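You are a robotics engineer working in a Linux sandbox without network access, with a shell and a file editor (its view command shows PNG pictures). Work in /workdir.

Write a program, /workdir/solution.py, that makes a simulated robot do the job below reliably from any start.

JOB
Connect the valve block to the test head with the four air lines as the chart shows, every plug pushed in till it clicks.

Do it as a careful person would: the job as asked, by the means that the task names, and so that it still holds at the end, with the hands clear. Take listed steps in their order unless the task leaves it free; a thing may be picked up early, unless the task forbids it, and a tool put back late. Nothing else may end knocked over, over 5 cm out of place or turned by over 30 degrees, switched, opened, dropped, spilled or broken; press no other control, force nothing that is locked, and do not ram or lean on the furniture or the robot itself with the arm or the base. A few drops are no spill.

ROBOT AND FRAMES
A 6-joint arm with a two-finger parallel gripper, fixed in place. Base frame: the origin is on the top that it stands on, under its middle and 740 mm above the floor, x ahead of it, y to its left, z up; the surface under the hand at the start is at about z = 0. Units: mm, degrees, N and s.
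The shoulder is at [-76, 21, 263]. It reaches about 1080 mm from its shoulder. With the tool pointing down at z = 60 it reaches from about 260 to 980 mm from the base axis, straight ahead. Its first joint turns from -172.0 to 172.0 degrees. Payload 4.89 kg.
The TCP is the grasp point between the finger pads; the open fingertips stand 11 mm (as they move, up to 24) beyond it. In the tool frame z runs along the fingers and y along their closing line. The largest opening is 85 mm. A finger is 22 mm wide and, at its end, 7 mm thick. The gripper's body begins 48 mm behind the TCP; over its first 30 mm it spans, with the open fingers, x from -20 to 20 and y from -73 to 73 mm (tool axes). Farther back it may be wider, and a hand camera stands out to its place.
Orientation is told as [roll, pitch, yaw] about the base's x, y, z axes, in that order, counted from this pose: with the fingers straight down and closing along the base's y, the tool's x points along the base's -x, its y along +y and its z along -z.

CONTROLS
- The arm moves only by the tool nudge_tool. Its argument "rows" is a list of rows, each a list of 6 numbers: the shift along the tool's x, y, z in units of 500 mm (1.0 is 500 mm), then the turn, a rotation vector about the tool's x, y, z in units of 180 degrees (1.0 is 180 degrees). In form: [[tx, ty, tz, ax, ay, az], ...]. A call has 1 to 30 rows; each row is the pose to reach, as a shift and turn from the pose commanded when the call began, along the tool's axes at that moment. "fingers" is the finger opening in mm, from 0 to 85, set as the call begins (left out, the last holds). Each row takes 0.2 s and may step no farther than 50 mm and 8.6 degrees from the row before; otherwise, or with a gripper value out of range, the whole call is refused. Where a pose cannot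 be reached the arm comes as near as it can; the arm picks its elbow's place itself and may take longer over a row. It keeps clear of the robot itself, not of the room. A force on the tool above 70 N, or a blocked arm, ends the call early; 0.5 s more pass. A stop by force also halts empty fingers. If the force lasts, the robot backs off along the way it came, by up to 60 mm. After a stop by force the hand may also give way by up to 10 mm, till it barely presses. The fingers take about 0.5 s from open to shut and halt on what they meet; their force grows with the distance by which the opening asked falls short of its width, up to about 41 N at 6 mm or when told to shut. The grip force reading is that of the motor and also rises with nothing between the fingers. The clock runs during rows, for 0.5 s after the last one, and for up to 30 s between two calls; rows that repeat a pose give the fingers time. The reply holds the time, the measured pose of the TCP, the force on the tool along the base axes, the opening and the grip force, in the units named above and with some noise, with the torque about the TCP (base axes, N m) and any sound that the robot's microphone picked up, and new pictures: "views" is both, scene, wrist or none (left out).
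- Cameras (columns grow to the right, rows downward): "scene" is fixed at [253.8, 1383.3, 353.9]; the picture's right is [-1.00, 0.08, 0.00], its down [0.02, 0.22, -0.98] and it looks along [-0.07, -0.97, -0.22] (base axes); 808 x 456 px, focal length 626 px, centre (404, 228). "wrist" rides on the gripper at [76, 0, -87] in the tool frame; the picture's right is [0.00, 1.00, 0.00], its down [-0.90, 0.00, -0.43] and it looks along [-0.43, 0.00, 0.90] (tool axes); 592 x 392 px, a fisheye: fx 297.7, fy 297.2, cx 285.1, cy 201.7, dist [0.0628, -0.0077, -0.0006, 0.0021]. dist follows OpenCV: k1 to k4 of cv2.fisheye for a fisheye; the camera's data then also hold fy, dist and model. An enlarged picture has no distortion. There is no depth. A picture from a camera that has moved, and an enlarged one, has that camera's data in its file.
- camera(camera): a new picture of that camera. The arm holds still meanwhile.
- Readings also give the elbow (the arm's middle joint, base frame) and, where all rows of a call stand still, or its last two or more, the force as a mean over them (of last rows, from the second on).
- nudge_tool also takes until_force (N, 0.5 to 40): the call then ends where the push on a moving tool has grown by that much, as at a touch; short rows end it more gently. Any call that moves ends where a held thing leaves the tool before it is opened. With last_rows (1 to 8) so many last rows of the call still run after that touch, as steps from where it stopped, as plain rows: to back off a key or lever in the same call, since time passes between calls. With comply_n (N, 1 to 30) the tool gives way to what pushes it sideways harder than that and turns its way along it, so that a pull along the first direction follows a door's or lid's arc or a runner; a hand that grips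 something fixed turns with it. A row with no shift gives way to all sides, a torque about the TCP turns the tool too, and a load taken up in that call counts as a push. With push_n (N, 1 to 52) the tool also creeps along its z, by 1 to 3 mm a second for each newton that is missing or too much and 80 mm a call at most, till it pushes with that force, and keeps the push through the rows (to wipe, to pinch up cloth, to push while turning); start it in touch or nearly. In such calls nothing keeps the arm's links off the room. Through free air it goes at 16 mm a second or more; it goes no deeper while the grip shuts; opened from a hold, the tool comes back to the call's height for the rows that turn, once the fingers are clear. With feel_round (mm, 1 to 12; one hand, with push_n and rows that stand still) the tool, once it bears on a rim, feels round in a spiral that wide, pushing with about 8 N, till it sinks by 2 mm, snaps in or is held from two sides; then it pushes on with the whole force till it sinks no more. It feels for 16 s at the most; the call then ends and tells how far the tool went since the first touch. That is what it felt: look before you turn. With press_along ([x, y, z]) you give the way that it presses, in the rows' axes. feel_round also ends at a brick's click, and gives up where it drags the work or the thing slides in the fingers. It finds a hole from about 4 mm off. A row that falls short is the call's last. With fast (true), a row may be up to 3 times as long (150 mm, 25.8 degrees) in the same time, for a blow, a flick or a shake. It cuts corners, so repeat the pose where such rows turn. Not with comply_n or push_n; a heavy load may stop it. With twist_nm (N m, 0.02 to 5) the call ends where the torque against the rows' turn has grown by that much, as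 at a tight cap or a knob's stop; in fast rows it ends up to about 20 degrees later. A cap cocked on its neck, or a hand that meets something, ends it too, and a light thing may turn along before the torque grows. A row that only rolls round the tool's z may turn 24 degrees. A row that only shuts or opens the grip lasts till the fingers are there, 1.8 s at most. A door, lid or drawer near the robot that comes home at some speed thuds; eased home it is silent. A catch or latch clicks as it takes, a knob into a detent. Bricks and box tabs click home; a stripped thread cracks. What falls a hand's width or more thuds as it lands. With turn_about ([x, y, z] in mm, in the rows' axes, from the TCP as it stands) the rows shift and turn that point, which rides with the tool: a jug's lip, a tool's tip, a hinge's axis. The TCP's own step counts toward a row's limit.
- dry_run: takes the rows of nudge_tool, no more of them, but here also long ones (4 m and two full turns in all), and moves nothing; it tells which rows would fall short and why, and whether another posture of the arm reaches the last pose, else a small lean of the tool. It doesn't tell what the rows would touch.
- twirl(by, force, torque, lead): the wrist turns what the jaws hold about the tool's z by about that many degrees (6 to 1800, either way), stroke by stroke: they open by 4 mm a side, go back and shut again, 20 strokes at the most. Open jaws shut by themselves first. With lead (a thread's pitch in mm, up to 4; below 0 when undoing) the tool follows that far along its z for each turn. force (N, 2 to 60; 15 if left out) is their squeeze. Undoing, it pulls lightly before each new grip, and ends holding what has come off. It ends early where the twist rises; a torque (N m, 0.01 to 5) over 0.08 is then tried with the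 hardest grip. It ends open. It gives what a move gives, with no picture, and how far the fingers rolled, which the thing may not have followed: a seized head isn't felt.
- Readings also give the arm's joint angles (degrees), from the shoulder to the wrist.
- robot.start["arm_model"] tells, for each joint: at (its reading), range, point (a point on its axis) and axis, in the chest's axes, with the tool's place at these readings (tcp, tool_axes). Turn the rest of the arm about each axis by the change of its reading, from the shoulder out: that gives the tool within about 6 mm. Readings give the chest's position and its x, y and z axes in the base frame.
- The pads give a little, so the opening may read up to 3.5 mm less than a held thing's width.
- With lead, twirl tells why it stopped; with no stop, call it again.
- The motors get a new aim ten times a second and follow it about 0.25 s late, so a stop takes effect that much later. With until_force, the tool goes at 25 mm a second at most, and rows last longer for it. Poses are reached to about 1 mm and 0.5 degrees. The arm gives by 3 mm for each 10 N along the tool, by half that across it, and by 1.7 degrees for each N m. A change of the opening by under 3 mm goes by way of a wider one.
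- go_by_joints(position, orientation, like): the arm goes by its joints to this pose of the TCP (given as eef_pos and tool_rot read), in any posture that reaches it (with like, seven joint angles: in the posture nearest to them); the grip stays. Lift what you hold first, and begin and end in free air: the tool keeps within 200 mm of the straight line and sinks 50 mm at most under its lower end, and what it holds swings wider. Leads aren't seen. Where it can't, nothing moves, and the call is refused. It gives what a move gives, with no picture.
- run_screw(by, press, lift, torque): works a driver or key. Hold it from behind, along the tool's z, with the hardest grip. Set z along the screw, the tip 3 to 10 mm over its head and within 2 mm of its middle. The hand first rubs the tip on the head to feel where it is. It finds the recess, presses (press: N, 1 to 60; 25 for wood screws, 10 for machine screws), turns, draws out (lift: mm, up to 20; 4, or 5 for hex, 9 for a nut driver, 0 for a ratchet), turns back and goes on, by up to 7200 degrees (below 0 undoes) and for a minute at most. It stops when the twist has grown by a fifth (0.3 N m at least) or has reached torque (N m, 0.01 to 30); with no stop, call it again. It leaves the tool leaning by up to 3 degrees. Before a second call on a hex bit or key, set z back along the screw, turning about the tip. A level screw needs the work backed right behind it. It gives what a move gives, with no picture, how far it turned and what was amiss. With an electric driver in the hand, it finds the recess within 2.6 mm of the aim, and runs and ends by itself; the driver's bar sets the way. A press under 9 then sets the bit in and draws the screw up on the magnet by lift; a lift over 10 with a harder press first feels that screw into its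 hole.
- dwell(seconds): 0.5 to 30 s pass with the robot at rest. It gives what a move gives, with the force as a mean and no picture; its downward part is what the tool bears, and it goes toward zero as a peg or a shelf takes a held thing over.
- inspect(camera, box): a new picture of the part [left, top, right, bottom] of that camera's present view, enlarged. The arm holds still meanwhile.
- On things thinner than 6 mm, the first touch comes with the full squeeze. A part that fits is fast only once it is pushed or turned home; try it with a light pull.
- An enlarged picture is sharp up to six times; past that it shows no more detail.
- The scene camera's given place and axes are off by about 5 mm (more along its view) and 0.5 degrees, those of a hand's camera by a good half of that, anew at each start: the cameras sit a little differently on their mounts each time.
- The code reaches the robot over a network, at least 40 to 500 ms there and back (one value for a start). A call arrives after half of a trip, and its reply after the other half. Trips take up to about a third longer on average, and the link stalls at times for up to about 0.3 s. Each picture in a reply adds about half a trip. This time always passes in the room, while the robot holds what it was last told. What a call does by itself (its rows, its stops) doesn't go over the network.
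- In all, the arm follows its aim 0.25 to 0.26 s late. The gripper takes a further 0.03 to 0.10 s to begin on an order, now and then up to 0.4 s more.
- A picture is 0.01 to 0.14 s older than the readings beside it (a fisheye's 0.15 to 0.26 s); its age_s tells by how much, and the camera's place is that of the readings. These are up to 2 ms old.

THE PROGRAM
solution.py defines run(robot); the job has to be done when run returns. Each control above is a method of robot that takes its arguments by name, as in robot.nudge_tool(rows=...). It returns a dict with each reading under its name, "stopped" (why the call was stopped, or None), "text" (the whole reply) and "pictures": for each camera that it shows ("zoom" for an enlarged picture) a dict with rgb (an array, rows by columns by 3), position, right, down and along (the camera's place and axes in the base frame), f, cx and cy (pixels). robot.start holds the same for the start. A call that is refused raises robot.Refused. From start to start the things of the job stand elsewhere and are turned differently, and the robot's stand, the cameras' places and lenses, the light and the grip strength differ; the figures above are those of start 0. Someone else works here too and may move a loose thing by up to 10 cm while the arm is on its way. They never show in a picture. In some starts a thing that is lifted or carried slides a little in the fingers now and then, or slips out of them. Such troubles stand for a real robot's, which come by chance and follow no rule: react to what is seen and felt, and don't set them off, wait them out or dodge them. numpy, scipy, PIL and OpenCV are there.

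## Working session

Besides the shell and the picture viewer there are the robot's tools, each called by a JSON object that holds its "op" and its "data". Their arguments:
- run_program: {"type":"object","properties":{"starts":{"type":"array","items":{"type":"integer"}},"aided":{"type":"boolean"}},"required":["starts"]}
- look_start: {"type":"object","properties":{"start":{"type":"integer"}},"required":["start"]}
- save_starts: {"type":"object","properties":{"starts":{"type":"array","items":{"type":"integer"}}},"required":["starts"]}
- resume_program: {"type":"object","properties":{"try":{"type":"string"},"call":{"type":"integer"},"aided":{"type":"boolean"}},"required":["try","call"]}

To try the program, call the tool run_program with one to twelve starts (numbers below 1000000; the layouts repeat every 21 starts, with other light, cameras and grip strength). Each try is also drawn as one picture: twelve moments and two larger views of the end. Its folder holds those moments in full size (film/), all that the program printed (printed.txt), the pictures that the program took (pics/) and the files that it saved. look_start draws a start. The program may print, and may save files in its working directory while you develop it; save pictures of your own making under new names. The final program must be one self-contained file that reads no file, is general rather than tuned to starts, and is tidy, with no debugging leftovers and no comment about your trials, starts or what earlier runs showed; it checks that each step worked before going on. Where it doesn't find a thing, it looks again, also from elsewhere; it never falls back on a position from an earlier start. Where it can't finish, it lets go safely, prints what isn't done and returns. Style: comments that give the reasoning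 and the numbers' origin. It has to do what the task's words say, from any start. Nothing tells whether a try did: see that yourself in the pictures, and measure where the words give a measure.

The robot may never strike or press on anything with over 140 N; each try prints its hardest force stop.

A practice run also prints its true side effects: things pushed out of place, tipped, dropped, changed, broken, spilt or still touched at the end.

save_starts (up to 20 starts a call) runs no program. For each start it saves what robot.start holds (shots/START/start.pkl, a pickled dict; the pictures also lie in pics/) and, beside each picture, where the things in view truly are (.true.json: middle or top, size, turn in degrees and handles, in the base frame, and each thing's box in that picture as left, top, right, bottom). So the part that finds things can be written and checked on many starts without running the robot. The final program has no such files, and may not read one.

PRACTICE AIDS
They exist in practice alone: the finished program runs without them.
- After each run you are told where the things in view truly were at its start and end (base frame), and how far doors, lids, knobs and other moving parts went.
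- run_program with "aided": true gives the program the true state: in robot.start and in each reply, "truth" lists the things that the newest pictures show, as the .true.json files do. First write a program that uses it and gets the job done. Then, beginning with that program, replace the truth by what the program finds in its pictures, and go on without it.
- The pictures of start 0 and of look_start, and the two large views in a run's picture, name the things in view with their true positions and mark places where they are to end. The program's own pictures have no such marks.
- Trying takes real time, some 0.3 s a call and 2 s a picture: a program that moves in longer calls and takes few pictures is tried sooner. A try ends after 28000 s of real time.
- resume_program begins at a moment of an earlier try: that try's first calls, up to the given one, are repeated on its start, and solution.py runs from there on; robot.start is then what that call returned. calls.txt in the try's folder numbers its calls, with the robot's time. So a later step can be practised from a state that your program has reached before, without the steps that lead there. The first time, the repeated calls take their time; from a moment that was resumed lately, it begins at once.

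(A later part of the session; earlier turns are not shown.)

```bash
cd /workdir; cat src/p2_room.py src/p3_bench.py
```

```text
# ---------------------------------------------------------------- keeping clear

# The fixed hardware as boxes (x, y and z from .. to), measured from pictures.
BLOCKS = np.array([
    [-42, 162, -2, 60, 0, 6], [188, 392, -2, 60, 0, 6],            # foot plates
    [-22, 142, 0, 55, 0, 76], [-60, -22, 18, 38, 32, 50],          # valve block, silencer
    [-15, 135, 13, 58, 76, 99], [-15, 135, 31, 58, 99, 116],       # valves with their buttons, coils
    [208, 375, 0, 58, 0, 76], [224, 358, 7, 53, 76, 94],           # head block, plates
    [266, 316, 8, 52, 94, 138], [247, 348, 4, 56, 136, 161],       # swivel, arm
    [346, 422, 10, 52, 132, 164], [279, 305, 17, 44, 161, 177]], float)  # jaws, knob
# The robot's own stand, in its base frame: plate, foot, first joint, post.
STAND = np.array([[-140, 145, -210, 110, 65, 100], [-100, 110, -150, 80, 0, 65],
                  [-20, 140, -80, 80, 100, 330], [-135, -65, -190, -120, 0, 1500]], float)
TABLE_FRONT, TABLE_LEFT = -258.0, -430.0
WRIST_RADIUS = 52.0


def box_distance(points, boxes):
    """Each point's distance from the nearest box; below 0 inside one."""
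    out = np.maximum(boxes[:, ::2] - points[..., None, :], points[..., None, :] - boxes[:, 1::2])
    return (norm(np.maximum(out, 0)) + np.minimum(out.max(-1), 0)).min(-1)


def hand_boxes(gap):
    """The hand in its own axes, at this opening; the first four are the fingers."""
    g = gap / 2
    tip = np.interp(gap, [0, 14, 30, 60, 85], [24, 24, 23.2, 19, 12])
    return np.array([
        [-11, 11, g, g + 7, tip - 7, tip], [-11, 11, -g - 7, -g, tip - 7, tip],
        [-11, 11, g, g + 14.5, -22, tip - 7], [-11, 11, -g - 14.5, -g, -22, tip - 7],
        [-15, 15, -g - 33, g + 33, -35, -22], [-18, 18, -g / 2 - 49, g / 2 + 49, -52, -35],  # linkage
        [-20, 20, -g / 5 - 65, g / 5 + 65, -78, -52],
        [-32, 32, -45, 45, -100, -78], [-38, 38, -38, 38, -200, -100],         # body
        [-56, -30, -18, 18, -129, -84], [30, 100, -13, 13, -123, -85]], float)  # socket, camera


@functools.lru_cache(None)
def hand_points(gap):
    """Points along the edges of the hand's boxes."""
    points = []
    for box in hand_boxes(gap):
        ticks = [np.linspace(a, b, int((b - a) / 18) + 2) for a, b in box.reshape(3, 2)]
        grid = np.stack(np.meshgrid(*ticks), -1).reshape(-1, 3)
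        points.append(grid[((grid == box[::2]) | (grid == box[1::2])).sum(1) >= 2])
    return np.concatenate(points)


class Room:
    """What the arm has to keep clear of, and ways round it."""

    def __init__(self, arm):
        self.arm = arm
        self.chart = None  # (origin, axes, box), once it is found
        self.lines = {}  # for each colour balls (x, y, z, radius) along the line, as last seen
        self.margin = 50.0  # until the blocks are measured from near by

    def distance(self, points):
        """From the fixed things, the table apart."""
        d = np.minimum(box_distance(points, BLOCKS), box_distance(self.arm.to_base(points), STAND))
        if self.chart is not None:
            origin, axes, box = self.chart
            d = np.minimum(d, box_distance((points - origin) @ axes, box))
        return d

    def clearance(self, p, R, gap):
        """The least distance of hand and wrist from the fixed things; -inf out of reach."""
        found = self.arm.solve(p, R)
        if found is None:
            return -np.inf
        wrist = np.minimum(self.distance(found[1]), found[1][:, 2]) - WRIST_RADIUS
        return min(self.distance(p + hand_points(round(gap)) @ R.T).min(), wrist.min())

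    def balls(self, but=None):
        return np.concatenate([np.zeros((0, 4))] + [b for colour, b in self.lines.items() if colour != but])

    def passable(self, path, gap, carrying=None):
        """Whether the hand keeps its margin from everything along the path, or near
        the path's ends at least as far as it is there.  `carrying` is the colour of a
        line in the hand and points on it, in the hand's axes."""
        if not self.arm.joints_allow(path[1:]):
            return False
        colour, load = carrying or (None, None)
        balls = self.balls(but=colour)

        def room_at(p, R):
            d = [self.clearance(p, R, gap), *(box_distance((balls[:, :3] - p) @ R, hand_boxes(gap)) - balls[:, 3])]
            return min(d if load is None else d + [self.distance(p + load @ R.T).min()])

        path = spaced(path, 20.0, 8.0)
        ends = [(p, room_at(p, R) - 2) for p, R in (path[0], path[-1])]
        for p, R in path[1:]:
            needed = min([self.margin] + [d + 0.1 * max(norm(p - end) - 40, 0) for end, d in ends if d > -np.inf])
            if room_at(p, R) < needed:
                return False
        return True

    def ways(self, start, end, gap, spin=None, carrying=None):
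        """Clear paths between two poses, the lowest and most direct first."""
        lowest = min(start[0][2], end[0][2])
        for bulge, height in itertools.product((0, 90, 180), [0] + [h for h in (125, 170, 230, 320) if h > lowest]):
            path = self.arm.route(start, end, height, bulge, spin)
            if self.passable(path, gap, carrying):
                yield path[1:]

    def way_to(self, pose, gap):
        """A clear path of the empty hand from where it is to this pose, or None."""
        if self.clearance(*pose, gap) < 3:
            return None
        for path in itertools.islice(self.ways(self.arm.pose, pose, max(gap, self.arm.gap)), 6):
            if self.arm.robot_allows(path):
                return path
        return None

    def look_from(self, places, target, headings, gap=85):
        """Take a picture of `target` from the first of these camera places that the
        hand can get to; None if there is none."""
        for place, heading in itertools.product(places, headings):
            way = np.asarray(target, float) - place
            # The fingers cover the picture from 10 degrees beyond its middle, which is
            # itself 25 degrees beyond their direction: aim the fingers 20 degrees short.
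            lean = np.degrees(np.arctan2(way @ direction(heading), -way[2])) - 20
            pose = self.arm.camera_pose(place, heading, lean)
            path = self.way_to(pose, gap) if self.clearance(*pose, gap) > self.margin else None
            if path is not None:
                return self.arm.look(path, fingers=gap)
        return None

    def around(self, place, reach=160):
        """This camera place, and then others near it for when it is out of reach."""
        out = unit((place - self.arm.from_base(self.arm.kinematics.shoulder)) * (1, 1, 0))
        shifts = [a * out + b * Z for a in (0, 0.3, -0.3, 0.6, -0.6, 1, -1) for b in (0, -0.3, -0.6)]
        return [place + reach * s for s in sorted(shifts, key=norm)]


# ---------------------------------------------------------------- the ports

# The hardware, measured from pictures: two blocks side by side, each with four
# ports 40 mm apart and 41 mm above the table; a port is a blue ring.
PORT_X = np.array([0, 40, 80, 120, 230, 270, 310, 350], float)
PORT_Z = 41.0
RING_RADIUS, BORE_RADIUS = 7.7, 4.3
COLOURS = ("red", "yellow", "green", "blue")


def balanced(rgb):
    """The picture with its cast taken out: most of any view is grey bench or wall."""
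    image = rgb.astype(np.float32)
    flat = image[::4, ::4].reshape(-1, 3) + 1
    light = flat.sum(1)
    flat = flat[(light > 0.6 * np.percentile(light, 80)) & (flat.max(1) < 250)]
    if len(flat) < 50:
        return image
    cast = np.median(flat / flat.mean(1, keepdims=True), 0)
    return image / np.clip(cast, 0.75, 1.3).astype(np.float32)


def colourfulness(image):
    """For each line colour, how strongly each pixel has it: 0 grey, about 0.5 pure."""
    r, g, b = np.moveaxis(image, -1, 0)
    light = image.max(-1) + 25  # keeps the grain of dark parts from counting
    return {"red": (r - g - 1.0 * np.abs(g - b)) / light,
            "yellow": (np.minimum(g - b, 2.0 * (g - b) - (r - g)) - 2.0 * np.maximum(g - r, 0)) / light,
            "green": np.minimum(g - r, 2.0 * (g - b)) / light,
            "blue": np.minimum(b - r, 2.0 * (b - g)) / light}


def blue_rings(view):
    """Pixels at the middles of blue rings with a dark hole."""
    blue = colourfulness(balanced(view.rgb))["blue"]
    grey = view.rgb.mean(2)
    found = []
    for level in (0.18, 0.28, 0.38):
        labels, _ = ndimage.label(blue > level, np.ones((3, 3)))
        for k, box in enumerate(ndimage.find_objects(labels)):
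            ring = labels[box] == k + 1
            disc = ndimage.binary_fill_holes(ring)
            hole = disc & ~ring
            if hole.sum() < 3 or not 0.04 < hole.sum() / disc.sum() < 0.6 or disc.mean() < 0.5:
                continue
            corner = np.array([box[1].start, box[0].start])
            middle, inner = (np.argwhere(m).mean(0)[::-1] for m in (disc, hole))
            centred = norm(middle - inner) < 0.15 * np.sqrt(disc.sum())
            dark = grey[box][hole].min() < np.median(grey[box][ring])
            if centred and dark and all(norm(corner + middle - f) > 4 for f in found):
                found.append(corner + middle)
    return np.array(found).reshape(-1, 2)


def port_places(bench):
    """The eight ports for bench = (x, y, z of the first port, heading of the row)."""
    return bench[:3] + PORT_X[:, None] * direction(bench[3])


def match_ports(view, rings):
    """The bench whose row of ports explains most of the rings, or None."""
    rings = rings[view.rays(rings)[:, 2] < -0.05]
    points = view.on_plane(rings, PORT_Z)
    best = (0, 0, None)
    for a, b in itertools.permutations(range(len(rings)), 2):
        along = points[b] - points[a]
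        if np.cross(along, points[a] - view.pos)[2] <= 0:  # ports are seen from the front
            continue
        for i, j in itertools.combinations(range(8), 2):
            scale = norm(along) / (PORT_X[j] - PORT_X[i])
            if j - i < 3 or not 0.88 < scale < 1.12:
                continue
            places = points[a] + (PORT_X - PORT_X[i])[:, None] * unit(along) * scale
            miss = norm(view.project(places)[:, None] - rings) * view.pixel_size(places)[:, None]
            hit = miss.min(1) < 3.0
            if (hit.sum(), -miss.min(1)[hit].sum()) > best[:2]:
                guess = np.array([*places[0], heading_of(along)])
                best = (hit.sum(), -miss.min(1)[hit].sum(), (guess, hit, rings[miss.argmin(1)]))
    if best[0] < 6:
        return None
    guess, hit, seen = best[2]

    def misfit(bench):
        pixels = (view.project(port_places(bench)) - seen)[hit]
        return np.append(pixels.ravel(), (bench[2] - PORT_Z) / 20)

    return least_squares(misfit, guess).x


def find_bench(arm):
    """The row of ports to about 2 cm, from enlarged parts of the fixed camera's view."""
    picture = arm.robot.start["pictures"]["scene"]
    size = np.array(picture["rgb"].shape[1::-1])
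    tiles = sorted(itertools.product(np.linspace(0.2, 0.8, 5), repeat=2),
                   key=lambda t: norm(np.array(t) - (0.5, 0.55)))
    for tile in tiles:
        view = View(arm.zoom("scene", picture, size * np.array([tile]), 0, 0.38 * size))
        bench = match_ports(view, blue_rings(view))
        if bench is not None:
            return bench
    return None


def ring_near(view, place, along, reach=4.0):
    """The pixel at the middle of the port ring within `reach` of `place`, or None."""
    step, half = 0.25, RING_RADIUS + 2.5
    corners = place + (half + reach) * np.array([along + Z, along - Z, Z - along, -along - Z])
    if not view.inside(view.project(corners)).all():
        return None
    image, _, _ = view.patch(place, along, Z, (half + reach,) * 2, step)
    blue = image[..., 2] - image[..., 0]
    grid = np.arange(-half, half + 1e-6, step)
    r = np.hypot(*np.meshgrid(grid, grid))
    model = ((r > BORE_RADIUS) & (r < RING_RADIUS)).astype(np.float32)
    model = cv2.GaussianBlur(model, (0, 0), max(0.9 * view.pixel_size(place), 0.4) / step)
    fit = cv2.matchTemplate(blue, model, cv2.TM_CCOEFF_NORMED)
    j, i = np.unravel_index(fit.argmax(), fit.shape)
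    if fit[j, i] < 0.8 or min(i, j) == 0 or max(i, j) == len(fit) - 1:
        return None

    def peak(a, b, c):
        return 0.5 * (a - c) / (a - 2 * b + c)

    right = (i + peak(*fit[j, i - 1:i + 2])) * step - reach
    down = (j + peak(*fit[j - 1:j + 2, i])) * step - reach
    return view.project(place + right * along - down * Z)


def fit_bench(bench, views):
    """The bench and the hand camera's mounting error that best explain the rings in
    these views, and the misfit of each ring in mm."""
    x = np.concatenate([bench, np.zeros(6)])
    for reach in (8.0, 3.0):
        seen = []
        for view in views:
            for k, place in enumerate(port_places(x[:4])):
                pixel = ring_near(view.corrected(x[4:]), place, direction(x[3]), reach)
                if pixel is not None:
                    seen.append((view, k, pixel, view.pixel_size(place)))
        if len(seen) < 4:
            raise Trouble("the hand's camera doesn't see the ports")

        def misfit(x):
            places = port_places(x[:4])
            off = [(v.corrected(x[4:]).project(places[k]) - pixel) * size for v, k, pixel, size in seen]
            # A ring is good to 0.2 mm; the mount is off by about 3 mm and 0.3 degrees.
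            return np.concatenate(off + [0.2 * x[4:7] / 3.0, 0.2 * x[7:] / 0.3, x[2:3] - PORT_Z])

        fit = least_squares(misfit, x, loss="soft_l1", f_scale=0.3)
        x = fit.x
    return x[:4], x[4:], norm(fit.fun[:-7].reshape(-1, 2))


def use_bench(arm, bench):
    arm.set_frame(bench[:3] * (1, 1, 0), turn(Z, bench[3]))


def measure_bench(arm, room, bench):
    """Set up the bench frame; return the ports' height and close views of their labels.

    The ports are seen from several sides, which also shows how the hand's camera
    sits on its mount."""
    use_bench(arm, bench)
    middle = np.array([175, 0, PORT_Z])
    for place in ((175, -340, 290), (175, -300, 380), (100, -380, 250)):
        view = room.look_from(room.around(np.array(place)), middle, (90, 70, 110))
        if view is None:
            continue
        ends = view.project([(-70, -30, 0), (420, -30, 0), (-70, 30, 80), (420, 30, 80)])
        close = View(arm.zoom("wrist", arm.picture, ends, 0, 100))
        bench = match_ports(close, blue_rings(close))
        if bench is not None:
            break
    else:
        raise Trouble("the hand's camera doesn't find the ports")
    use_bench(arm, bench)
    room.margin = 25.0
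    pictures, labels = [arm.picture], []
    for place, heading, labelled in (
            ((330, -230, 210), 125, None), ((290, -210, 180), 90, 290), ((190, -130, 270), 90, None),
            ((60, -210, 180), 90, 60), ((20, -230, 210), 60, None),
            ((230, -280, 200), 90, 290), ((120, -280, 200), 90, 60)):
        view = room.look_from(room.around(np.array(place), 80), middle, (heading, heading - 15, heading + 15))
        if view is None:
            continue
        pictures.append(arm.picture)
        if labelled is not None:
            block = view.project([(labelled - 90, 0, 25), (labelled + 90, 0, 80)])
            labels.append(arm.zoom("wrist", arm.picture, block, 0, 50))
        if len(pictures) >= 6 and len(labels) >= 2:
            bench, error, misses = fit_bench(bench, [View(p) for p in pictures + labels])
            if (misses < 0.6).sum() >= 24:
                use_bench(arm, bench)
                arm.camera_error, room.margin = error, 15.0
                return bench[2], [arm.view(p) for p in labels]
    raise Trouble("the pictures of the ports don't agree")
```

```bash
cd /workdir; cat src/p5_lines.py
```

```text
# ---------------------------------------------------------------- finding the lines

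# A line, measured from pictures: a 7 mm hose with a plug at each end.  Along a plug's
# axis, from the middle of its coloured body: steel ferrule, body, steel stem.
HOSE_RADIUS, FERRULE_RADIUS, BODY_RADIUS, STEM_RADIUS = 3.5, 5.0, 7.0, 3.2
FERRULE_END, BODY_HALF, STEM_END = -21.0, 13.0, 26.0
LINE_LENGTH = 545.0  # between the middles of the two bodies
# Parts of the blocks in the lines' colours (rings, jaws, supply hose; plate, buttons; brass).
LOOKALIKES = {
    "blue": np.array([[x - 11, x + 11, -1, 1, PORT_Z - 11, PORT_Z + 11] for x in PORT_X]
                     + [[342, 426, 6, 56, 128, 168], [45, 75, 55, 100, 0, 50]], float),
    "red": np.array([[220, 362, 3, 57, 73, 88], [-8, 128, 17, 29, 95, 100]], float),
    "yellow": np.array([[-64, -22, 15, 41, 29, 53], [275, 309, 13, 48, 161, 180], [268, 314, 8, 52, 118, 138]], float),
    "green": np.zeros((0, 6))}
CHART_BARS = np.array([[-125, 125, LOWEST_ROW - 18, LOWEST_ROW + 3 * ROW_PITCH + 18, -1, 1]])


def ray_depth(origin, rays, boxes):
    """How far each ray runs before it meets one of the boxes."""
    depth = np.full(rays.shape[:-1], np.inf, np.float32)
    inverse = (1 / np.where(np.abs(rays) < 1e-6, 1e-6, rays)).astype(np.float32)
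    for box in boxes:
        a, b = ((side - origin).astype(np.float32) * inverse for side in (box[::2], box[1::2]))
        near, far = np.minimum(a, b).max(-1), np.maximum(a, b).min(-1)
        depth = np.where((near < far) & (near > 0), np.minimum(depth, near), depth)
    return depth


class Sight:
    """A view of the hand's camera, sorted into the four colours."""

    def __init__(self, view, room, pose, gap):
        self.view = view
        origin, axes, box = room.chart
        self.cover, self.ridge, self.miss, self.radius = {}, {}, {}, {}
        strength = colourfulness(cv2.GaussianBlur(balanced(view.rgb), (0, 0), 0.6))
        for colour, value in strength.items():
            strong = value[value > 0.2]
            full = np.clip(np.median(strong), 0.3, 0.6) if len(strong) > 30 else 0.4
            self.cover[colour] = np.clip(value / full, 0, 1)
            inside = ndimage.distance_transform_edt(self.cover[colour] > 0.5)
            smooth = cv2.GaussianBlur(inside, (0, 0), 0.8)
            ridge = (inside > 0) & (smooth > ndimage.maximum_filter(smooth, 3) - 0.3)
            rays = view.rays(np.argwhere(ridge)[:, ::-1])
            ridge[ridge] = np.isinf(np.minimum(ray_depth(view.pos, rays, LOOKALIKES[colour]),
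                                               ray_depth((view.pos - origin) @ axes, rays @ axes, CHART_BARS)))
            self.ridge[colour] = np.argwhere(ridge)[:, ::-1].astype(float)
            self.radius[colour] = ndimage.maximum_filter(inside, 3)[ridge] - 0.5
            self.miss[colour] = ndimage.distance_transform_edt(~ridge) if ridge.any() else inside + 99
        self.coloured = sum(self.cover.values())
        # How far the camera sees before the hand or a fixed thing is in the way.
        columns, rows = np.meshgrid(*(np.arange(1, n, 4) for n in view.size))
        rays, arm, (p, R) = view.rays(np.dstack([columns, rows])), room.arm, pose
        parts = [ray_depth(view.pos, rays, BLOCKS),
                 ray_depth(arm.to_base(view.pos), rays @ arm.axes.T, STAND),
                 ray_depth((view.pos - p) @ R, rays @ R, hand_boxes(gap)[:7] + (-3, 3) * 3),
                 ray_depth((view.pos - origin) @ axes, rays @ axes, box)]
        depth = np.minimum(np.min(parts, 0), 5000)
        self.depth = cv2.resize(depth, tuple(view.size), interpolation=cv2.INTER_NEAREST)

    def sees(self, points, pixels):
        return self.view.inside(pixels, 2) & (norm(points - self.view.pos) < sample(self.depth, pixels, 0) + 12)


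def cloud(sights, colour, room):
    """Points on the middle of a line, with its radius there.

    Each pixel on the middle of a band of this colour is followed along its ray to the
    height where the other views have such a band too.  Where the views can't tell,
    the line is taken to lie on the table."""
    heights = np.concatenate([np.arange(HOSE_RADIUS, 20, 1.5), np.arange(21, 185, 3.0), np.arange(-90, 0, 3.0)])
    found = []
    for sight in sights:
        view, pixels = sight.view, sight.ridge[colour]
        rays = view.rays(pixels)
        keep = np.flatnonzero(rays[:, 2] < -0.35)[::max(1, len(pixels) // 900)]
        pixels, rays, radius = pixels[keep], rays[keep], sight.radius[colour][keep]
        length = (heights - view.pos[2]) / rays[:, 2:]
        points = view.pos + rays[:, None] * length[..., None]
        cost = np.tile(0.35 * (heights > 8) + 0.35 * (heights > 15) + 0.7 * (heights < 0) + 0.004 * np.abs(heights),
                       (len(pixels), 1))
        cost[(length < 40) | ((heights < 0) & (points[..., 1] > TABLE_FRONT))] = np.inf
        cost[length > sample(sight.depth, pixels, 0)[:, None] + 25] = np.inf
        agree, deny = np.zeros(cost.shape), np.zeros(cost.shape)
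        for other in sights:
            if other is not sight:
                at = other.view.project(points)
                miss = np.maximum(sample(other.miss[colour], at) - 0.4, 0) * other.view.pixel_size(points)
                covered = sample(other.coloured, at, 0) > 0.4
                seen = other.sees(points, at)
                cost += np.where(seen, np.minimum(miss, np.where(covered, 2.5, 6)), 2.5)
                agree += seen & (miss < 2.5)
                deny += seen & ~covered & (miss > 5)
        best = (np.arange(len(pixels)), cost.argmin(1))
        points = points[best]
        good = np.isfinite(cost[best]) & (deny[best] == 0) & ((agree[best] > 0) | (best[1] == 0))
        good &= (room.distance(points) > -3.0) & (norm(points - (150, -60, 0)) < 750)
        found.append(np.column_stack([points, radius * view.pixel_size(points), agree[best]])[good])
    return np.concatenate(found)


class Passing:
    """How rays pass an axis: how far beside it, and where along it."""

    def __init__(self, origins, rays, middle, axis):
        start = origins - middle
        self.ahead, self.cos = start @ axis, rays @ axis
        self.sin = np.sqrt(np.maximum(1 - self.cos ** 2, 1e-4))
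        self.along = (self.ahead - self.cos * (start * rays).sum(-1)) / self.sin ** 2
        self.beside = np.abs((start * (rays @ np.cross(axis, np.eye(3)))).sum(-1)) / self.sin

    def outside(self, rear, front, radius):
        """By how much (mm) each ray misses this round piece on the axis; below 0 for a hit."""
        bulge = np.abs(self.cos) * np.sqrt(np.maximum(radius ** 2 - self.beside ** 2, 0))
        beyond = (np.abs(self.along - (rear + front) / 2) - (front - rear) / 2) * self.sin - bulge
        return np.maximum(self.beside - radius, beyond)


def drawn_plug(origins, rays, middle, axis, blur):
    """How much of each ray's pixel the coloured parts of a plug and its hose would cover."""
    passing = Passing(origins, rays, middle, axis)
    hose, ferrule, body, stem = (0.5 - 0.5 * np.tanh(passing.outside(*part) / blur) for part in (
        (FERRULE_END - 15, FERRULE_END, HOSE_RADIUS), (FERRULE_END, -BODY_HALF, FERRULE_RADIUS),
        (-BODY_HALF, BODY_HALF, BODY_RADIUS), (BODY_HALF, STEM_END, STEM_RADIUS)))
    body = body * (1 - ferrule * (passing.ahead < -BODY_HALF)) * (1 - stem * (passing.ahead > BODY_HALF))
    return np.maximum(body, hose)


@dataclasses.dataclass
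class Plug:
    middle: np.ndarray  # of the body
    axis: np.ndarray  # toward the stem
    misfit: float = 0.0  # the share of its outline's area that the pictures contradict
    views: int = 0

    @property
    def frame(self):
        return turn(Z, heading_of(self.axis)) @ turn(Y, -pitch_of(self.axis))

    def balls(self):
        return np.array([[*(self.middle + at * self.axis), radius] for at, radius in (
            (-17, FERRULE_RADIUS), (-9, BODY_RADIUS), (-3, BODY_RADIUS), (3, BODY_RADIUS), (9, BODY_RADIUS),
            (17, STEM_RADIUS), (23, STEM_RADIUS))])

    def laid_down(self):
        """Shading makes a plug look a little raised; one that is nearly on the table is on it."""
        if abs(self.middle[2] - BODY_RADIUS - 0.7) < 2.5 and -2 < pitch_of(self.axis) < 9:
            return dataclasses.replace(self, middle=np.append(self.middle[:2], BODY_RADIUS),
                                       axis=direction(heading_of(self.axis)))
        return self


def fit_plug(sights, colour, middle, axis):
    """The plug near this guess whose outline best fits all the views; None if unseen."""
    x = np.array([*middle, heading_of(axis), pitch_of(axis)])
    for soft in (1.5, 0.5):
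        areas = []
        for sight in sights:
            view, size = sight.view, sight.view.pixel_size(x[:3])
            at = view.project(x[:3])
            ticks = np.arange(-24, 24.1, max(size, 1.2)) / size
            pixels = at + np.stack(np.meshgrid(ticks, ticks), -1).reshape(-1, 2)
            pixels = pixels[norm(pixels - at) * size < 24]
            cover = sample(sight.cover[colour], pixels)
            free = sight.sees(x[:3], pixels) & (sample(sight.coloured, pixels) - cover < 0.3)
            if free[norm(pixels - at) * size < 13].mean() > 0.5:
                rays = view.rays(pixels[free])
                areas.append((view.pos + 0 * rays, rays, cover[free], np.full(len(rays), np.hypot(1.2 * size, soft))))
        if not areas:
            return None
        (origins, rays, seen, blur), guess = map(np.concatenate, zip(*areas)), x

        def drawn(x):
            return drawn_plug(origins, rays, x[:3], direction(*x[3:]), blur)

        # The weak pull toward the guess settles what a single view leaves open.
        x = least_squares(lambda x: np.append(drawn(x) - seen, (x - guess) * (0.02, 0.02, 0.1, 0.005, 0.03)), x,
                          x_scale=(1, 1, 1, 4, 4), loss="soft_l1", f_scale=0.3, max_nfev=12, ftol=2e-3).x
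    model = drawn(x)
    return Plug(x[:3], direction(*x[3:]), np.sum(np.abs(model - seen) > 0.5) / max(model.sum(), 1), len(areas))


def clusters(points, link):
    """The indices of each group of points that hang together by links this long."""
    if not len(points):
        return []
    pairs = cKDTree(points).query_pairs(link, output_type="ndarray")
    graph = coo_matrix((np.ones(len(pairs)), pairs.T), (len(points),) * 2)
    count, labels = connected_components(graph, directed=False)
    return [np.flatnonzero(labels == k) for k in range(count)]


def thinned(points, step):
    """The points averaged in cells of this size."""
    _, cell = np.unique(np.round(points / step), axis=0, return_inverse=True)
    return np.column_stack([np.bincount(cell.ravel(), c) for c in points.T]) / np.bincount(cell.ravel())[:, None]


class Line:
    """One line as some views show it: points along it and its plugs."""

    def __init__(self, sights, colour, room, near=None):
        self.colour, self.points, self.plugs = colour, np.zeros((0, 3)), []
        found = cloud(sights, colour, room)
        # Chance matches are specks, while a line is long; crossings and ferrules leave gaps.
        for link, least in ((9.0, 2.5), (45.0, 40.0)):
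            keep = [k for k in clusters(found[:, :3], link) if len(k) > 3 and norm(np.ptp(found[k, :3], axis=0)) > least]
            if not keep:
                return
            found = found[np.concatenate(keep)]
        self.points = thinned(found[:, :3], 3.0)
        thick = found[found[:, 3] > 5.0, :3]
        for k in sorted(clusters(thick, 12.0), key=len, reverse=True)[:5]:
            middle = np.median(thick[k], 0)
            d = norm(self.points - middle)
            hose = self.points[(d > 18) & (d < 42)]
            if len(k) < 3 or (near is not None and norm(middle - near) > 130):
                continue
            if not len(hose) or any(norm(middle - plug.middle) < 22 for plug in self.plugs):
                continue
            # Its own hose may also pass by the plug: try each piece as the one that enters it.
            fits = [fit_plug(sights, colour, middle, unit(middle - hose[j].mean(0))) for j in clusters(hose, 12.0)[:3]]
            fits = [plug for plug in fits if plug is not None and plug.misfit < 0.25 and plug.views > 1]
            self.plugs += sorted(fits, key=lambda plug: plug.misfit)[:1]
        self.plugs = [plug.laid_down() for plug in sorted(self.plugs, key=lambda plug: plug.misfit)[:2]]

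    def balls(self, but=None):
        """The line as balls (x, y, z, radius); `but` leaves out a plug and the hose just behind it."""
        points = self.points
        for plug in self.plugs:
            local = (points - plug.middle) @ plug.frame
            aside = norm(local[:, 1:] * (1, 0.35)) > 8 - 0.2 * np.minimum(local[:, 0] - FERRULE_END, 0)
            points = points[aside | (local[:, 0] < (-45 if plug is but else FERRULE_END)) | (local[:, 0] > STEM_END)]
        hose = np.column_stack([points, np.full(len(points), HOSE_RADIUS)])
        return np.concatenate([hose] + [plug.balls() for plug in self.plugs if plug is not but])

    def course(self, start):
        """Points every 10 mm along the line, from `start` at one of its ends."""
        points = np.vstack([start, self.points])
        d = norm(points[:, None] - points)
        # Gaps are bridged, but at a price that makes the way keep to the hose.
        cost, previous = dijkstra(np.maximum(d, d * d / 14), indices=0, return_predecessors=True)
        length = np.zeros(len(points))
        for k in np.argsort(cost)[1:]:
            length[k] = length[previous[k]] + d[k, previous[k]]
        way = [np.where(length < LINE_LENGTH + 30, length, 0).argmax()]
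        while way[-1]:
            way.append(previous[way[-1]])
        at = np.arange(0, length[way[0]] + 1e-6, 10.0)
        return np.column_stack([np.interp(at, length[way[::-1]], c) for c in points[way[::-1]].T])

    def piece(self, place):
        """The middle and direction of the hose near this place, as a Plug; None if it isn't plain."""
        for reach in (16, 14):
            points = self.points[norm(self.points - place) < reach]
            if len(points) < 5:
                return None
            place = points.mean(0)
        _, spread, axes = np.linalg.svd(points - place)
        if spread[1] > 0.45 * spread[0]:
            return None
        if place[2] < HOSE_RADIUS + 2.5 and abs(axes[0, 2]) < 0.25 and place[1] > TABLE_FRONT:
            return Plug(np.append(place[:2], HOSE_RADIUS), direction(heading_of(axes[0])))
        return Plug(place, axes[0])
```

```bash
cd /workdir; cat src/p6_grips.py src/p7_job.py
```

```text
# ---------------------------------------------------------------- where to grip

TIP, HALF_PAD = 24.0, 11.0  # the shut fingers' reach beyond the TCP, and half their width
STANDOFF = 7.0  # of the stem's tip from the port, where the plug is lined up
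CARRY_HEIGHT = 75.0  # of a carried plug: over the lines that are plugged in


def hold(reverse, lean, depth=6.0, front=BODY_HALF - 3.0):
    """The hand's pose in the frame of a plug.

    The fingers lean toward the stem, which keeps the hand off the blocks.  Their
    lowest corner is `depth` under the axis (1 mm over the table) and their foremost
    one `front` ahead of the middle (3 mm off the block, once the plug is home).  With
    `reverse` the camera is over the stem rather than the hose; that takes a half turn
    off the last joint."""
    sin, cos = np.sin(np.radians(lean)), np.cos(np.radians(lean))
    p = np.array([front - TIP * sin - HALF_PAD * cos, 0, TIP * cos + HALF_PAD * abs(sin) - depth])
    return p, hand(180, -lean) if reverse else hand(0, lean)


def holding(plug, grip):
    return plug.middle + plug.frame @ grip[0], plug.frame @ grip[1]


def backed_off(pose, by):
    return pose[0] - by * pose[1][:, 2], pose[1]


def raised(pose, by):
    return pose[0] + by * Z, pose[1]


def finger_room(pose, balls, width):
    """The best (room, opening, sideways shift) for putting the fingers round a thing of
    this width among these balls.  What lies between the fingers would be gripped too."""
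    p, R = pose
    local = (balls[:, :3] - p) @ R
    near = norm(local) < 260
    choices = []
    for play, shift in ((6, 0), (4, 0), (4, 2), (4, -2), (2.5, 0), (2.5, 1), (2.5, -1)):
        opening = width + 2 * play
        boxes = hand_boxes(opening)
        boxes[0, 2], boxes[2, 2] = -opening / 2, -opening / 2
        room = np.min(box_distance(local[near] - shift * Y, boxes) - balls[near, 3], initial=12.0)
        choices.append((min(room, 2.0) + 0.25 * (play - abs(shift)), room, opening, shift))
    return max(choices)[1:]


def dragged(course, shifts, spins):
    """Where the plug at the start of `course` ends up if the hose is held at its end,
    moved by each of these shifts and turned by each of these angles: its middles and
    axes, and for how many mm the hose is pushed rather than pulled.

    The first 60 mm or so from the fingers keep their shape; beyond that, friction
    outweighs the hose's stiffness and each piece trails after the one before."""
    count = max(int(round((len(course) - 1) / 3)), 1)
    nodes = course[np.linspace(len(course) - 1, 0, count + 1).round().astype(int)]
    links = norm(np.diff(nodes, axis=0))
    nodes = np.tile(nodes[:, 0] + 1j * nodes[:, 1], (len(shifts), 1))
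    start, stiff, pushed = nodes.copy(), min(count, 2), np.zeros(len(shifts))
    for t in np.linspace(0, 1, 21)[1:]:
        turned = (start[:, :stiff + 1] - start[:, :1]) * np.exp(1j * np.radians(spins * t))[:, None]
        nodes[:, :stiff + 1] = (start[:, 0] + t * (shifts[:, 0] + 1j * shifts[:, 1]))[:, None] + turned
        for k in range(stiff + 1, count + 1):
            link = nodes[:, k] - nodes[:, k - 1]
            if k == stiff + 1 and t > 0.06:
                pushed += np.maximum(links[k - 1] - np.abs(link), 0)
            nodes[:, k] = nodes[:, k - 1] + link / np.maximum(np.abs(link), 1e-6) * links[k - 1]
    end, last = nodes[:, -1], nodes[:, -1] - nodes[:, -2]
    return (np.column_stack([end.real, end.imag, np.full(len(end), BODY_RADIUS)]),
            unit(np.column_stack([last.real, last.imag, np.zeros(len(end))])), pushed)


@dataclasses.dataclass
class Tow:
    """A way to bring a plug into the open."""
    thing: Plug  # what is gripped: a piece of hose, or the plug itself
    width: float
    shift: np.ndarray
    spin: float


@dataclasses.dataclass
class Pick:
    """A way to pick something up and take it somewhere."""
    grip: tuple  # the hand's pose in the frame of what it holds
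    pose: tuple  # of the hand, as it grips
    opening: float
    room: float  # between the fingers and other lines
    path: list = None  # of the hand from there on


class Planner:
    def __init__(self, room, ports):
        self.room, self.arm, self.ports = room, room.arm, ports
        self.grips = [self.grips_for(port) for port in range(8)]

    def before(self, port, gap, lift=0.0):
        """A plug in line with the port, its tip this far from it."""
        return Plug(self.ports[port] - (STEM_END + gap) * Y + lift * Z, Y)

    def grips_for(self, port):
        """The most upright grips of either kind with which hand and wrist stay clear of
        the blocks, even if a plug that slides in the fingers lets them go 4 mm too far."""
        grips = []
        for reverse in (False, True):
            for lean in (18, 22, 26, 30, 34, 38):
                grip = hold(reverse, lean)
                p, R = holding(self.before(port, BODY_HALF - STEM_END), grip)
                body = hand_points(26)[hand_points(26)[:, 2] < -15]
                if (self.room.clearance(p, R, 26) > 1 and self.room.distance(p + 4 * Y + body @ R.T).min() > 5
                        and self.room.clearance(*holding(self.before(port, 30, 35), grip), 14) > 5):
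                    grips.append(grip)
                    break
        return grips

    def reach(self, thing, grip, balls, width=2 * BODY_RADIUS):
        """The pick of a plug or a piece of hose with this grip; None if the hand can't get there."""
        pose = holding(thing, grip)
        room, opening, shift = finger_room(pose, balls, width)
        pose = (pose[0] + shift * pose[1][:, 1], pose[1])
        lowest = (pose[0] + hand_points(14) @ pose[1].T)[:, 2].min()
        if lowest < 0.5 and thing.middle[1] > TABLE_FRONT - 15:
            if lowest < -1.5:
                return None
            pose = raised(pose, 0.5 - lowest)
        if any(self.room.clearance(*at, opening) < 1 for at in (pose, backed_off(pose, 35), raised(pose, 25))):
            return None
        return Pick(grip, pose, opening, room)

    def carry(self, pick, colour, end, spin, lift):
        """The path that lifts what was picked and takes it to the hand's pose `end`."""
        p, R = pick.grip
        load = (np.array([[STEM_END, 0, 0], [0, 0, -BODY_RADIUS]]) - p) @ R
        for height in (lift, 25):
            up = raised(pick.pose, height)
            for path in self.room.ways(up, end, 14, spin, (colour, load)):
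                return [up] + path
        return None

    def to_port(self, plug, port, colour, balls, tied, least=-0.5, with_path=True):
        """The ways to pick this plug up and line it up with its port.  With the line's
        other end `tied`, the plug has to turn the way that leaves a plain U."""
        heading = heading_of(plug.axis)
        spin = wrap(90 - heading) if not tied else 90 - (heading % 360 if port < 4 else heading)
        for grip in self.grips[port]:
            pick = self.reach(plug, grip, balls)
            if pick is None or pick.room < least:
                continue
            over = holding(self.before(port, 30, CARRY_HEIGHT - PORT_Z), grip)
            if not self.arm.joints_allow([pick.pose] + self.arm.route(raised(pick.pose, 25), over, 0, 0, spin)):
                continue
            if with_path:
                pick.path = self.carry(pick, colour, over, spin, max(CARRY_HEIGHT - plug.middle[2], 35))
                if pick.path is None:
                    continue
                pick.path += [holding(self.before(port, 14, 12), grip), holding(self.before(port, STANDOFF), grip)]
            yield pick

    def to_drop(self, tow, colour, balls, least=0.0, with_path=True):
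        """The ways to pick up what is towed and put it down again, just over other lines."""
        thing, is_plug = tow.thing, tow.width > 2 * HOSE_RADIUS
        goal = Plug((thing.middle + tow.shift) * (1, 1, 0) + 19 * Z, direction(heading_of(thing.axis) + tow.spin))
        depth = 6.0 if is_plug or thing.middle[2] > 18 else 3.0
        upright = -pitch_of(thing.axis)
        for lean, reverse in itertools.product((upright / 2, upright, 22, -22), (False, True)):
            grip = hold(reverse, lean, depth, HALF_PAD + 8 * np.sin(np.radians(lean)))
            pick = self.reach(thing, grip, balls, tow.width)
            if pick is None or pick.room < least:
                continue
            down = holding(goal, grip)
            if self.room.clearance(*down, 26) < 8 or finger_room(down, self.room.balls(but=colour), 14)[0] < 0:
                continue
            over = raised(down, 22)
            if not self.arm.joints_allow([pick.pose] + self.arm.route(raised(pick.pose, 25), over, 0, 0, tow.spin)):
                continue
            if with_path:
                pick.path = self.carry(pick, colour, over, tow.spin, 35)
                if pick.path is None:
                    continue
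                pick.path.append(down)
            yield pick

    def openness(self, places, colour):
        """How far plugs at these places are from the nearest thing that hinders a grip:
        other lines, the hand's half width from the blocks, the table's edge, the ends
        of the arm's reach.  More than 40 mm is of no further use."""
        others = self.room.balls(but=colour)
        radius = norm((places - self.arm.from_base(self.arm.kinematics.shoulder))[:, :2])
        d = [self.room.distance(places + 90 * Z) - 55, self.room.distance(places + 150 * Z) - 55,
             self.room.distance(places) - 25, places[:, 1] - TABLE_FRONT, places[:, 0] - TABLE_LEFT - 20,
             -places[:, 1] + 0.3 * np.abs(places[:, 0] - 175) - 40, radius - 290, 900 - radius]
        if len(others):
            d.append(cKDTree(others[:, :2]).query(places[:, :2])[0])
        return np.minimum(np.min(d, 0), 40)

    def tows(self, line, plug, port, tied_to, chance):
        """Tows that promise to leave the plug where it can be picked, the best first.
        `tied_to` is the port that holds the line's other end, if any."""
        course, others = line.course(plug.middle), self.room.balls(but=line.colour)
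        moves = np.array(list(itertools.product((0, 40, 70, 110, 160, 220), range(0, 360, 20), (0, -35, 35, -70, 70))))
        shifts, spins = np.array([length * direction(h) for length, h, _ in moves]), moves[:, 2]
        options = []
        for k in (0, 5, 6, 8, 10, 12, 15, 18, 21, 25, 29, 33, 38, 43, 48):
            thing = plug if k == 0 else line.piece(course[k]) if k < len(course) else None
            if thing is None or abs(pitch_of(thing.axis)) > 50:
                continue
            middles, axes, pushed = dragged(course[:k + 1] if k else plug.middle - np.outer((0, 0.1), plug.axis), shifts, spins)
            goals = thing.middle * (1, 1, 0) + shifts
            score = (self.openness(middles, line.colour) + np.minimum(self.openness(goals + 7 * Z, line.colour), 15) / 2
                     - 0.5 * pushed - 0.4 * k - 0.05 * moves[:, 0] - 0.12 * np.abs(spins) + chance(len(moves)))
            score[goals[:, 1] < TABLE_FRONT + 20] = -np.inf
            if tied_to is not None:  # the plug and the bend take up some of the length
                score[norm(goals - self.ports[tied_to] + 50 * Y) > LINE_LENGTH - 10 * k - 75] = -np.inf
            own = line.balls(but=plug) if k == 0 else line.balls()
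            if k:
                own = own[norm(own[:, :3] - course[max(k - 4, 0):k + 5, None]).min(0) > 9]
            balls = np.concatenate([others, own])
            if any(self.reach(thing, hold(r, lean, 3.0, HALF_PAD), balls, 7.0 if k else 14.0)
                   for r in (False, True) for lean in (0, 22, -22)):
                options += [(score[j], Tow(thing, 7.0 if k else 14.0, shifts[j], spins[j]), balls, Plug(middles[j], axes[j]))
                            for j in np.argsort(-score)[:25] if np.isfinite(score[j])]
        options.sort(key=lambda option: -option[0])
        for sure in (True, False):  # a tow that only gets the plug part of the way comes second
            for _, tow, balls, after in options:
                if not sure or any(self.to_port(after, port, line.colour, others, tied_to is not None, 1.0, False)):
                    for pick in itertools.islice(self.to_drop(tow, line.colour, balls, 0.5), 1):
                        yield tow, pick, balls, after


# ---------------------------------------------------------------- the job

PORT_NAMES = [f"valve port {k}" for k in range(1, 5)] + [f"head port {k}" for k in range(1, 5)]
# Camera places and aims that show the bench in front of the blocks and behind them.
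SURVEY = (((-40, -250, 380), (-40, -100, 0)), ((150, 20, 400), (150, -10, 0)), ((340, -250, 380), (340, -100, 0)))


class Job:
    def __init__(self, robot):
        self.arm = Arm(robot)
        self.room = Room(self.arm)
        self.wiring = {}  # colour: (valve port, head port)
        self.seated = set()  # ports whose plug has clicked and held
        self.lines = {}
        self.random = np.random.default_rng(0)

    def prepare(self):
        bench = find_bench(self.arm)
        if bench is None:
            raise Trouble("the ports aren't in the fixed camera's view")
        height, labels = measure_bench(self.arm, self.room, bench)
        self.ports = np.array([[x, 0, height] for x in PORT_X])
        self.wiring = read_chart(self.arm, self.room, labels)
        self.planner = Planner(self.room, self.ports)

    # ---- looking

    def sight(self, places, target, headings):
        view = self.room.look_from(places, target, headings)
        return [] if view is None else [Sight(view, self.room, self.arm.pose, 85)]

    def sights_of(self, target, headings):
        """Two views from near by, far enough apart to tell heights."""
        sights = []
        side = direction(headings[0] + 90) * np.sign((self.arm.p - target) @ direction(headings[0] + 90) + 1e-6)
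        for sign in (1, -1):
            places = [target + height * (Z + sign * across * side + back * direction(headings[0]))
                      for height in (190, 260, 340) for across, back in ((0.3, -0.15), (0.05, -0.15), (0.55, -0.15), (0.3, -0.6), (-0.2, -0.6))]
            places = [p for p in places if all(norm(unit(p - target) - unit(s.view.pos - target)) > 0.33 for s in sights)]
            sights += self.sight(places, target, headings)
        return sights

    def at_port(self, plug):
        """The port that this plug sits in, or None."""
        off = plug.middle + STEM_END * plug.axis - self.ports
        inside = np.flatnonzero((norm(off[:, ::2]) < 7) & (off[:, 1] > 0) & (plug.axis[1] > 0.9))
        return inside[0] if len(inside) else None

    def loose_plugs(self, line):
        return [plug for plug in line.plugs if self.at_port(plug) not in self.seated]

    def open_ports(self, colour):
        return [port for port in self.wiring[colour] if port not in self.seated]

    def survey(self):
        """Find all lines.  Where a plug is missing, look at the place where its hose ends."""
        sights = []
        for place, target in SURVEY[::1 if self.arm.p[0] < 150 else -1]:
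            sights += self.sight(self.room.around(np.array(place, float)), target, (90, 270))
        self.lines = {colour: Line(sights, colour, self.room) for colour in COLOURS}
        self.note_lines()
        for colour, line in self.lines.items():
            known = [plug.middle for plug in self.loose_plugs(line)]
            known += [self.ports[port] for port in self.wiring[colour] if port in self.seated]
            if len(known) == 1 and len(line.points):
                course = line.course(known[0])
                end = course[-1] + min(LINE_LENGTH - 10 * len(course), 80) * unit(course[-1] - course[-6:][0])
                more = self.sights_of(np.append(end[:2], max(end[2], 0)), (90, 270, 180, 0))
                self.lines[colour] = Line(sights + more, colour, self.room)
        self.note_lines()

    def note_lines(self):
        self.room.lines = {colour: line.balls() for colour, line in self.lines.items()}

    def balls_round(self, line, plug):
        return np.concatenate([self.room.balls(but=line.colour), line.balls(but=plug)])

    def look_closely(self, colour, plug, heading):
        """The plug measured from near by and what lies round it; None if it is gone."""
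        sights = self.sights_of(plug.middle, (heading, heading + 40, heading - 40))
        close = {c: Line(sights, c, self.room, near=plug.middle) for c in COLOURS} if len(sights) == 2 else {}
        found = [p for p in close[colour].plugs if norm(p.middle - plug.middle) < 15] if close else []
        if not found:
            return None
        # What the survey showed still counts, less its error of about 2 mm.
        balls = [self.balls_round(self.lines[colour], plug) - (0, 0, 0, 2)]
        balls += [line.balls(but=found[0]) for line in close.values()]
        return found[0], np.concatenate(balls)

    # ---- choosing

    def tasks(self):
        """(colour, plug, port) for each plug that could go in next, the most pressing first.

        The head end goes in first: a hose pushes its free end along, and left of the
        blocks there is room for that.  A line that is begun is finished before the next."""
        tasks = []
        for colour, line in self.lines.items():
            ports, plugs = self.open_ports(colour), self.loose_plugs(line)
            if ports and len(plugs) >= len(ports):
                plug = max(plugs, key=lambda plug: plug.middle[0] + 60 * plug.axis[0])
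                # Plugs in front of the ports get covered by other lines, so they go early.
                covered = sum(box_distance(p.middle, np.array([[0, 350, -120, 0, 0, 50]])) for p in plugs)
                tasks.append((len(ports), covered, (colour, plug, ports[-1])))
        return [task for *_, task in sorted(tasks, key=lambda t: t[:2])]

    def picks(self, colour, plug, port, balls, **options):
        return self.planner.to_port(plug, port, colour, balls, len(self.open_ports(colour)) == 1, **options)

    # ---- handling

    def grip(self, pick, width):
        """Go to the pick and shut the fingers; False if they don't hold a thing this wide."""
        arm = self.arm
        hover = backed_off(pick.pose, 35)
        way = self.room.way_to(hover, pick.opening)
        if way is None or not arm.robot_allows(way + [pick.pose] + pick.path):
            return None
        if not arm.follow(way, fingers=pick.opening):
            return False
        arm.go_exactly(*backed_off(pick.pose, 17))
        if arm.go(*pick.pose, step=5.0, until_force=5):
            arm.go_exactly(*pick.pose)
            arm.go(fingers=0, hold=2)
            if width - 3.5 < arm.gap < width + 1.5:
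                return True
        self.let_go(pick.opening)
        return False

    def let_go(self, opening=26):
        arm = self.arm
        arm.go(fingers=max(opening, arm.gap), hold=2)
        arm.go(*backed_off(arm.pose, 45))

    def connect(self, colour, plug, port, pick):
        """Pick the plug up and push it in; None if it turns out that it can't be gripped."""
        arm = self.arm
        seen = self.look_closely(colour, plug, hand_angles(pick.pose[1])[0])
        if seen is None:
            return False
        plug, balls = seen
        for pick in self.picks(colour, plug, port, balls):
            held = self.grip(pick, 2 * BODY_RADIUS)
            if held is not None:
                break
        else:
            return None
        if not held:
            return False
        in_hand = Plug((plug.middle - arm.p) @ arm.R * (1, 0, 1), unit(plug.axis @ arm.R * (1, 0, 1)))
        if arm.follow(pick.path, step=30.0) and self.push_in(colour, port, in_hand):
            self.seated.add(port)
            print(f"{colour} plug clicked into {PORT_NAMES[port]}")
        self.let_go()
        return port in self.seated

    def tow(self, colour, plug, port, failures):
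        """Bring a plug into the open; None if no way is found.  The more often this has
        failed, the more freely the way is chosen."""
        arm, line = self.arm, self.lines[colour]
        tied_to = next((p for p in self.wiring[colour] if p in self.seated), None)
        tried = []
        for tow, pick, balls, _ in self.planner.tows(line, plug, port, tied_to,
                                                     lambda n: 5.0 * failures * self.random.random(n)):
            if any(tow.thing is thing for thing in tried):
                continue
            tried.append(tow.thing)
            heading = hand_angles(pick.pose[1])[0]
            if tow.thing is plug:
                seen = self.look_closely(colour, plug, heading)
            else:
                seen = self.look_at_hose(colour, tow.thing, heading, balls)
            for pick in self.planner.to_drop(dataclasses.replace(tow, thing=seen[0]), colour, seen[1]) if seen else ():
                held = self.grip(pick, tow.width)
                if held:
                    arm.follow(pick.path, step=25.0)
                    self.let_go(pick.opening)
                    print(f"{colour} line moved to free its plug")
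                if held is not None:
                    return held
            if len(tried) >= 3:
                break
        return None

    def look_at_hose(self, colour, piece, heading, balls):
        sights = self.sights_of(piece.middle, (heading, heading + 40, heading - 40))
        if len(sights) < 2:
            return None
        close = {c: Line(sights, c, self.room, near=piece.middle) for c in COLOURS}
        found = close.pop(colour).piece(piece.middle)
        if found is None:
            return None
        found.axis *= np.sign(found.axis @ piece.axis)
        return found, np.concatenate([balls - (0, 0, 0, 2)] + [line.balls() for line in close.values()])

    def work(self):
        failures = dict.fromkeys(range(8), 0)
        for _ in range(36):
            self.survey()
            if len(self.seated) == 8:
                return
            # A plug that keeps failing waits, since work on the others may free it.
            for colour, plug, port in sorted(self.tasks(), key=lambda task: failures[task[2]] // 3):
                balls = self.balls_round(self.lines[colour], plug)
                pick = next(self.picks(colour, plug, port, balls, least=-1.5), None)
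                done = None if pick is None else self.connect(colour, plug, port, pick)
                if done is None:
                    done = self.tow(colour, plug, port, failures[port])
                failures[port] += 1
                if done is not None:
                    break
            else:
                raise Trouble("no plug can be gripped")
```

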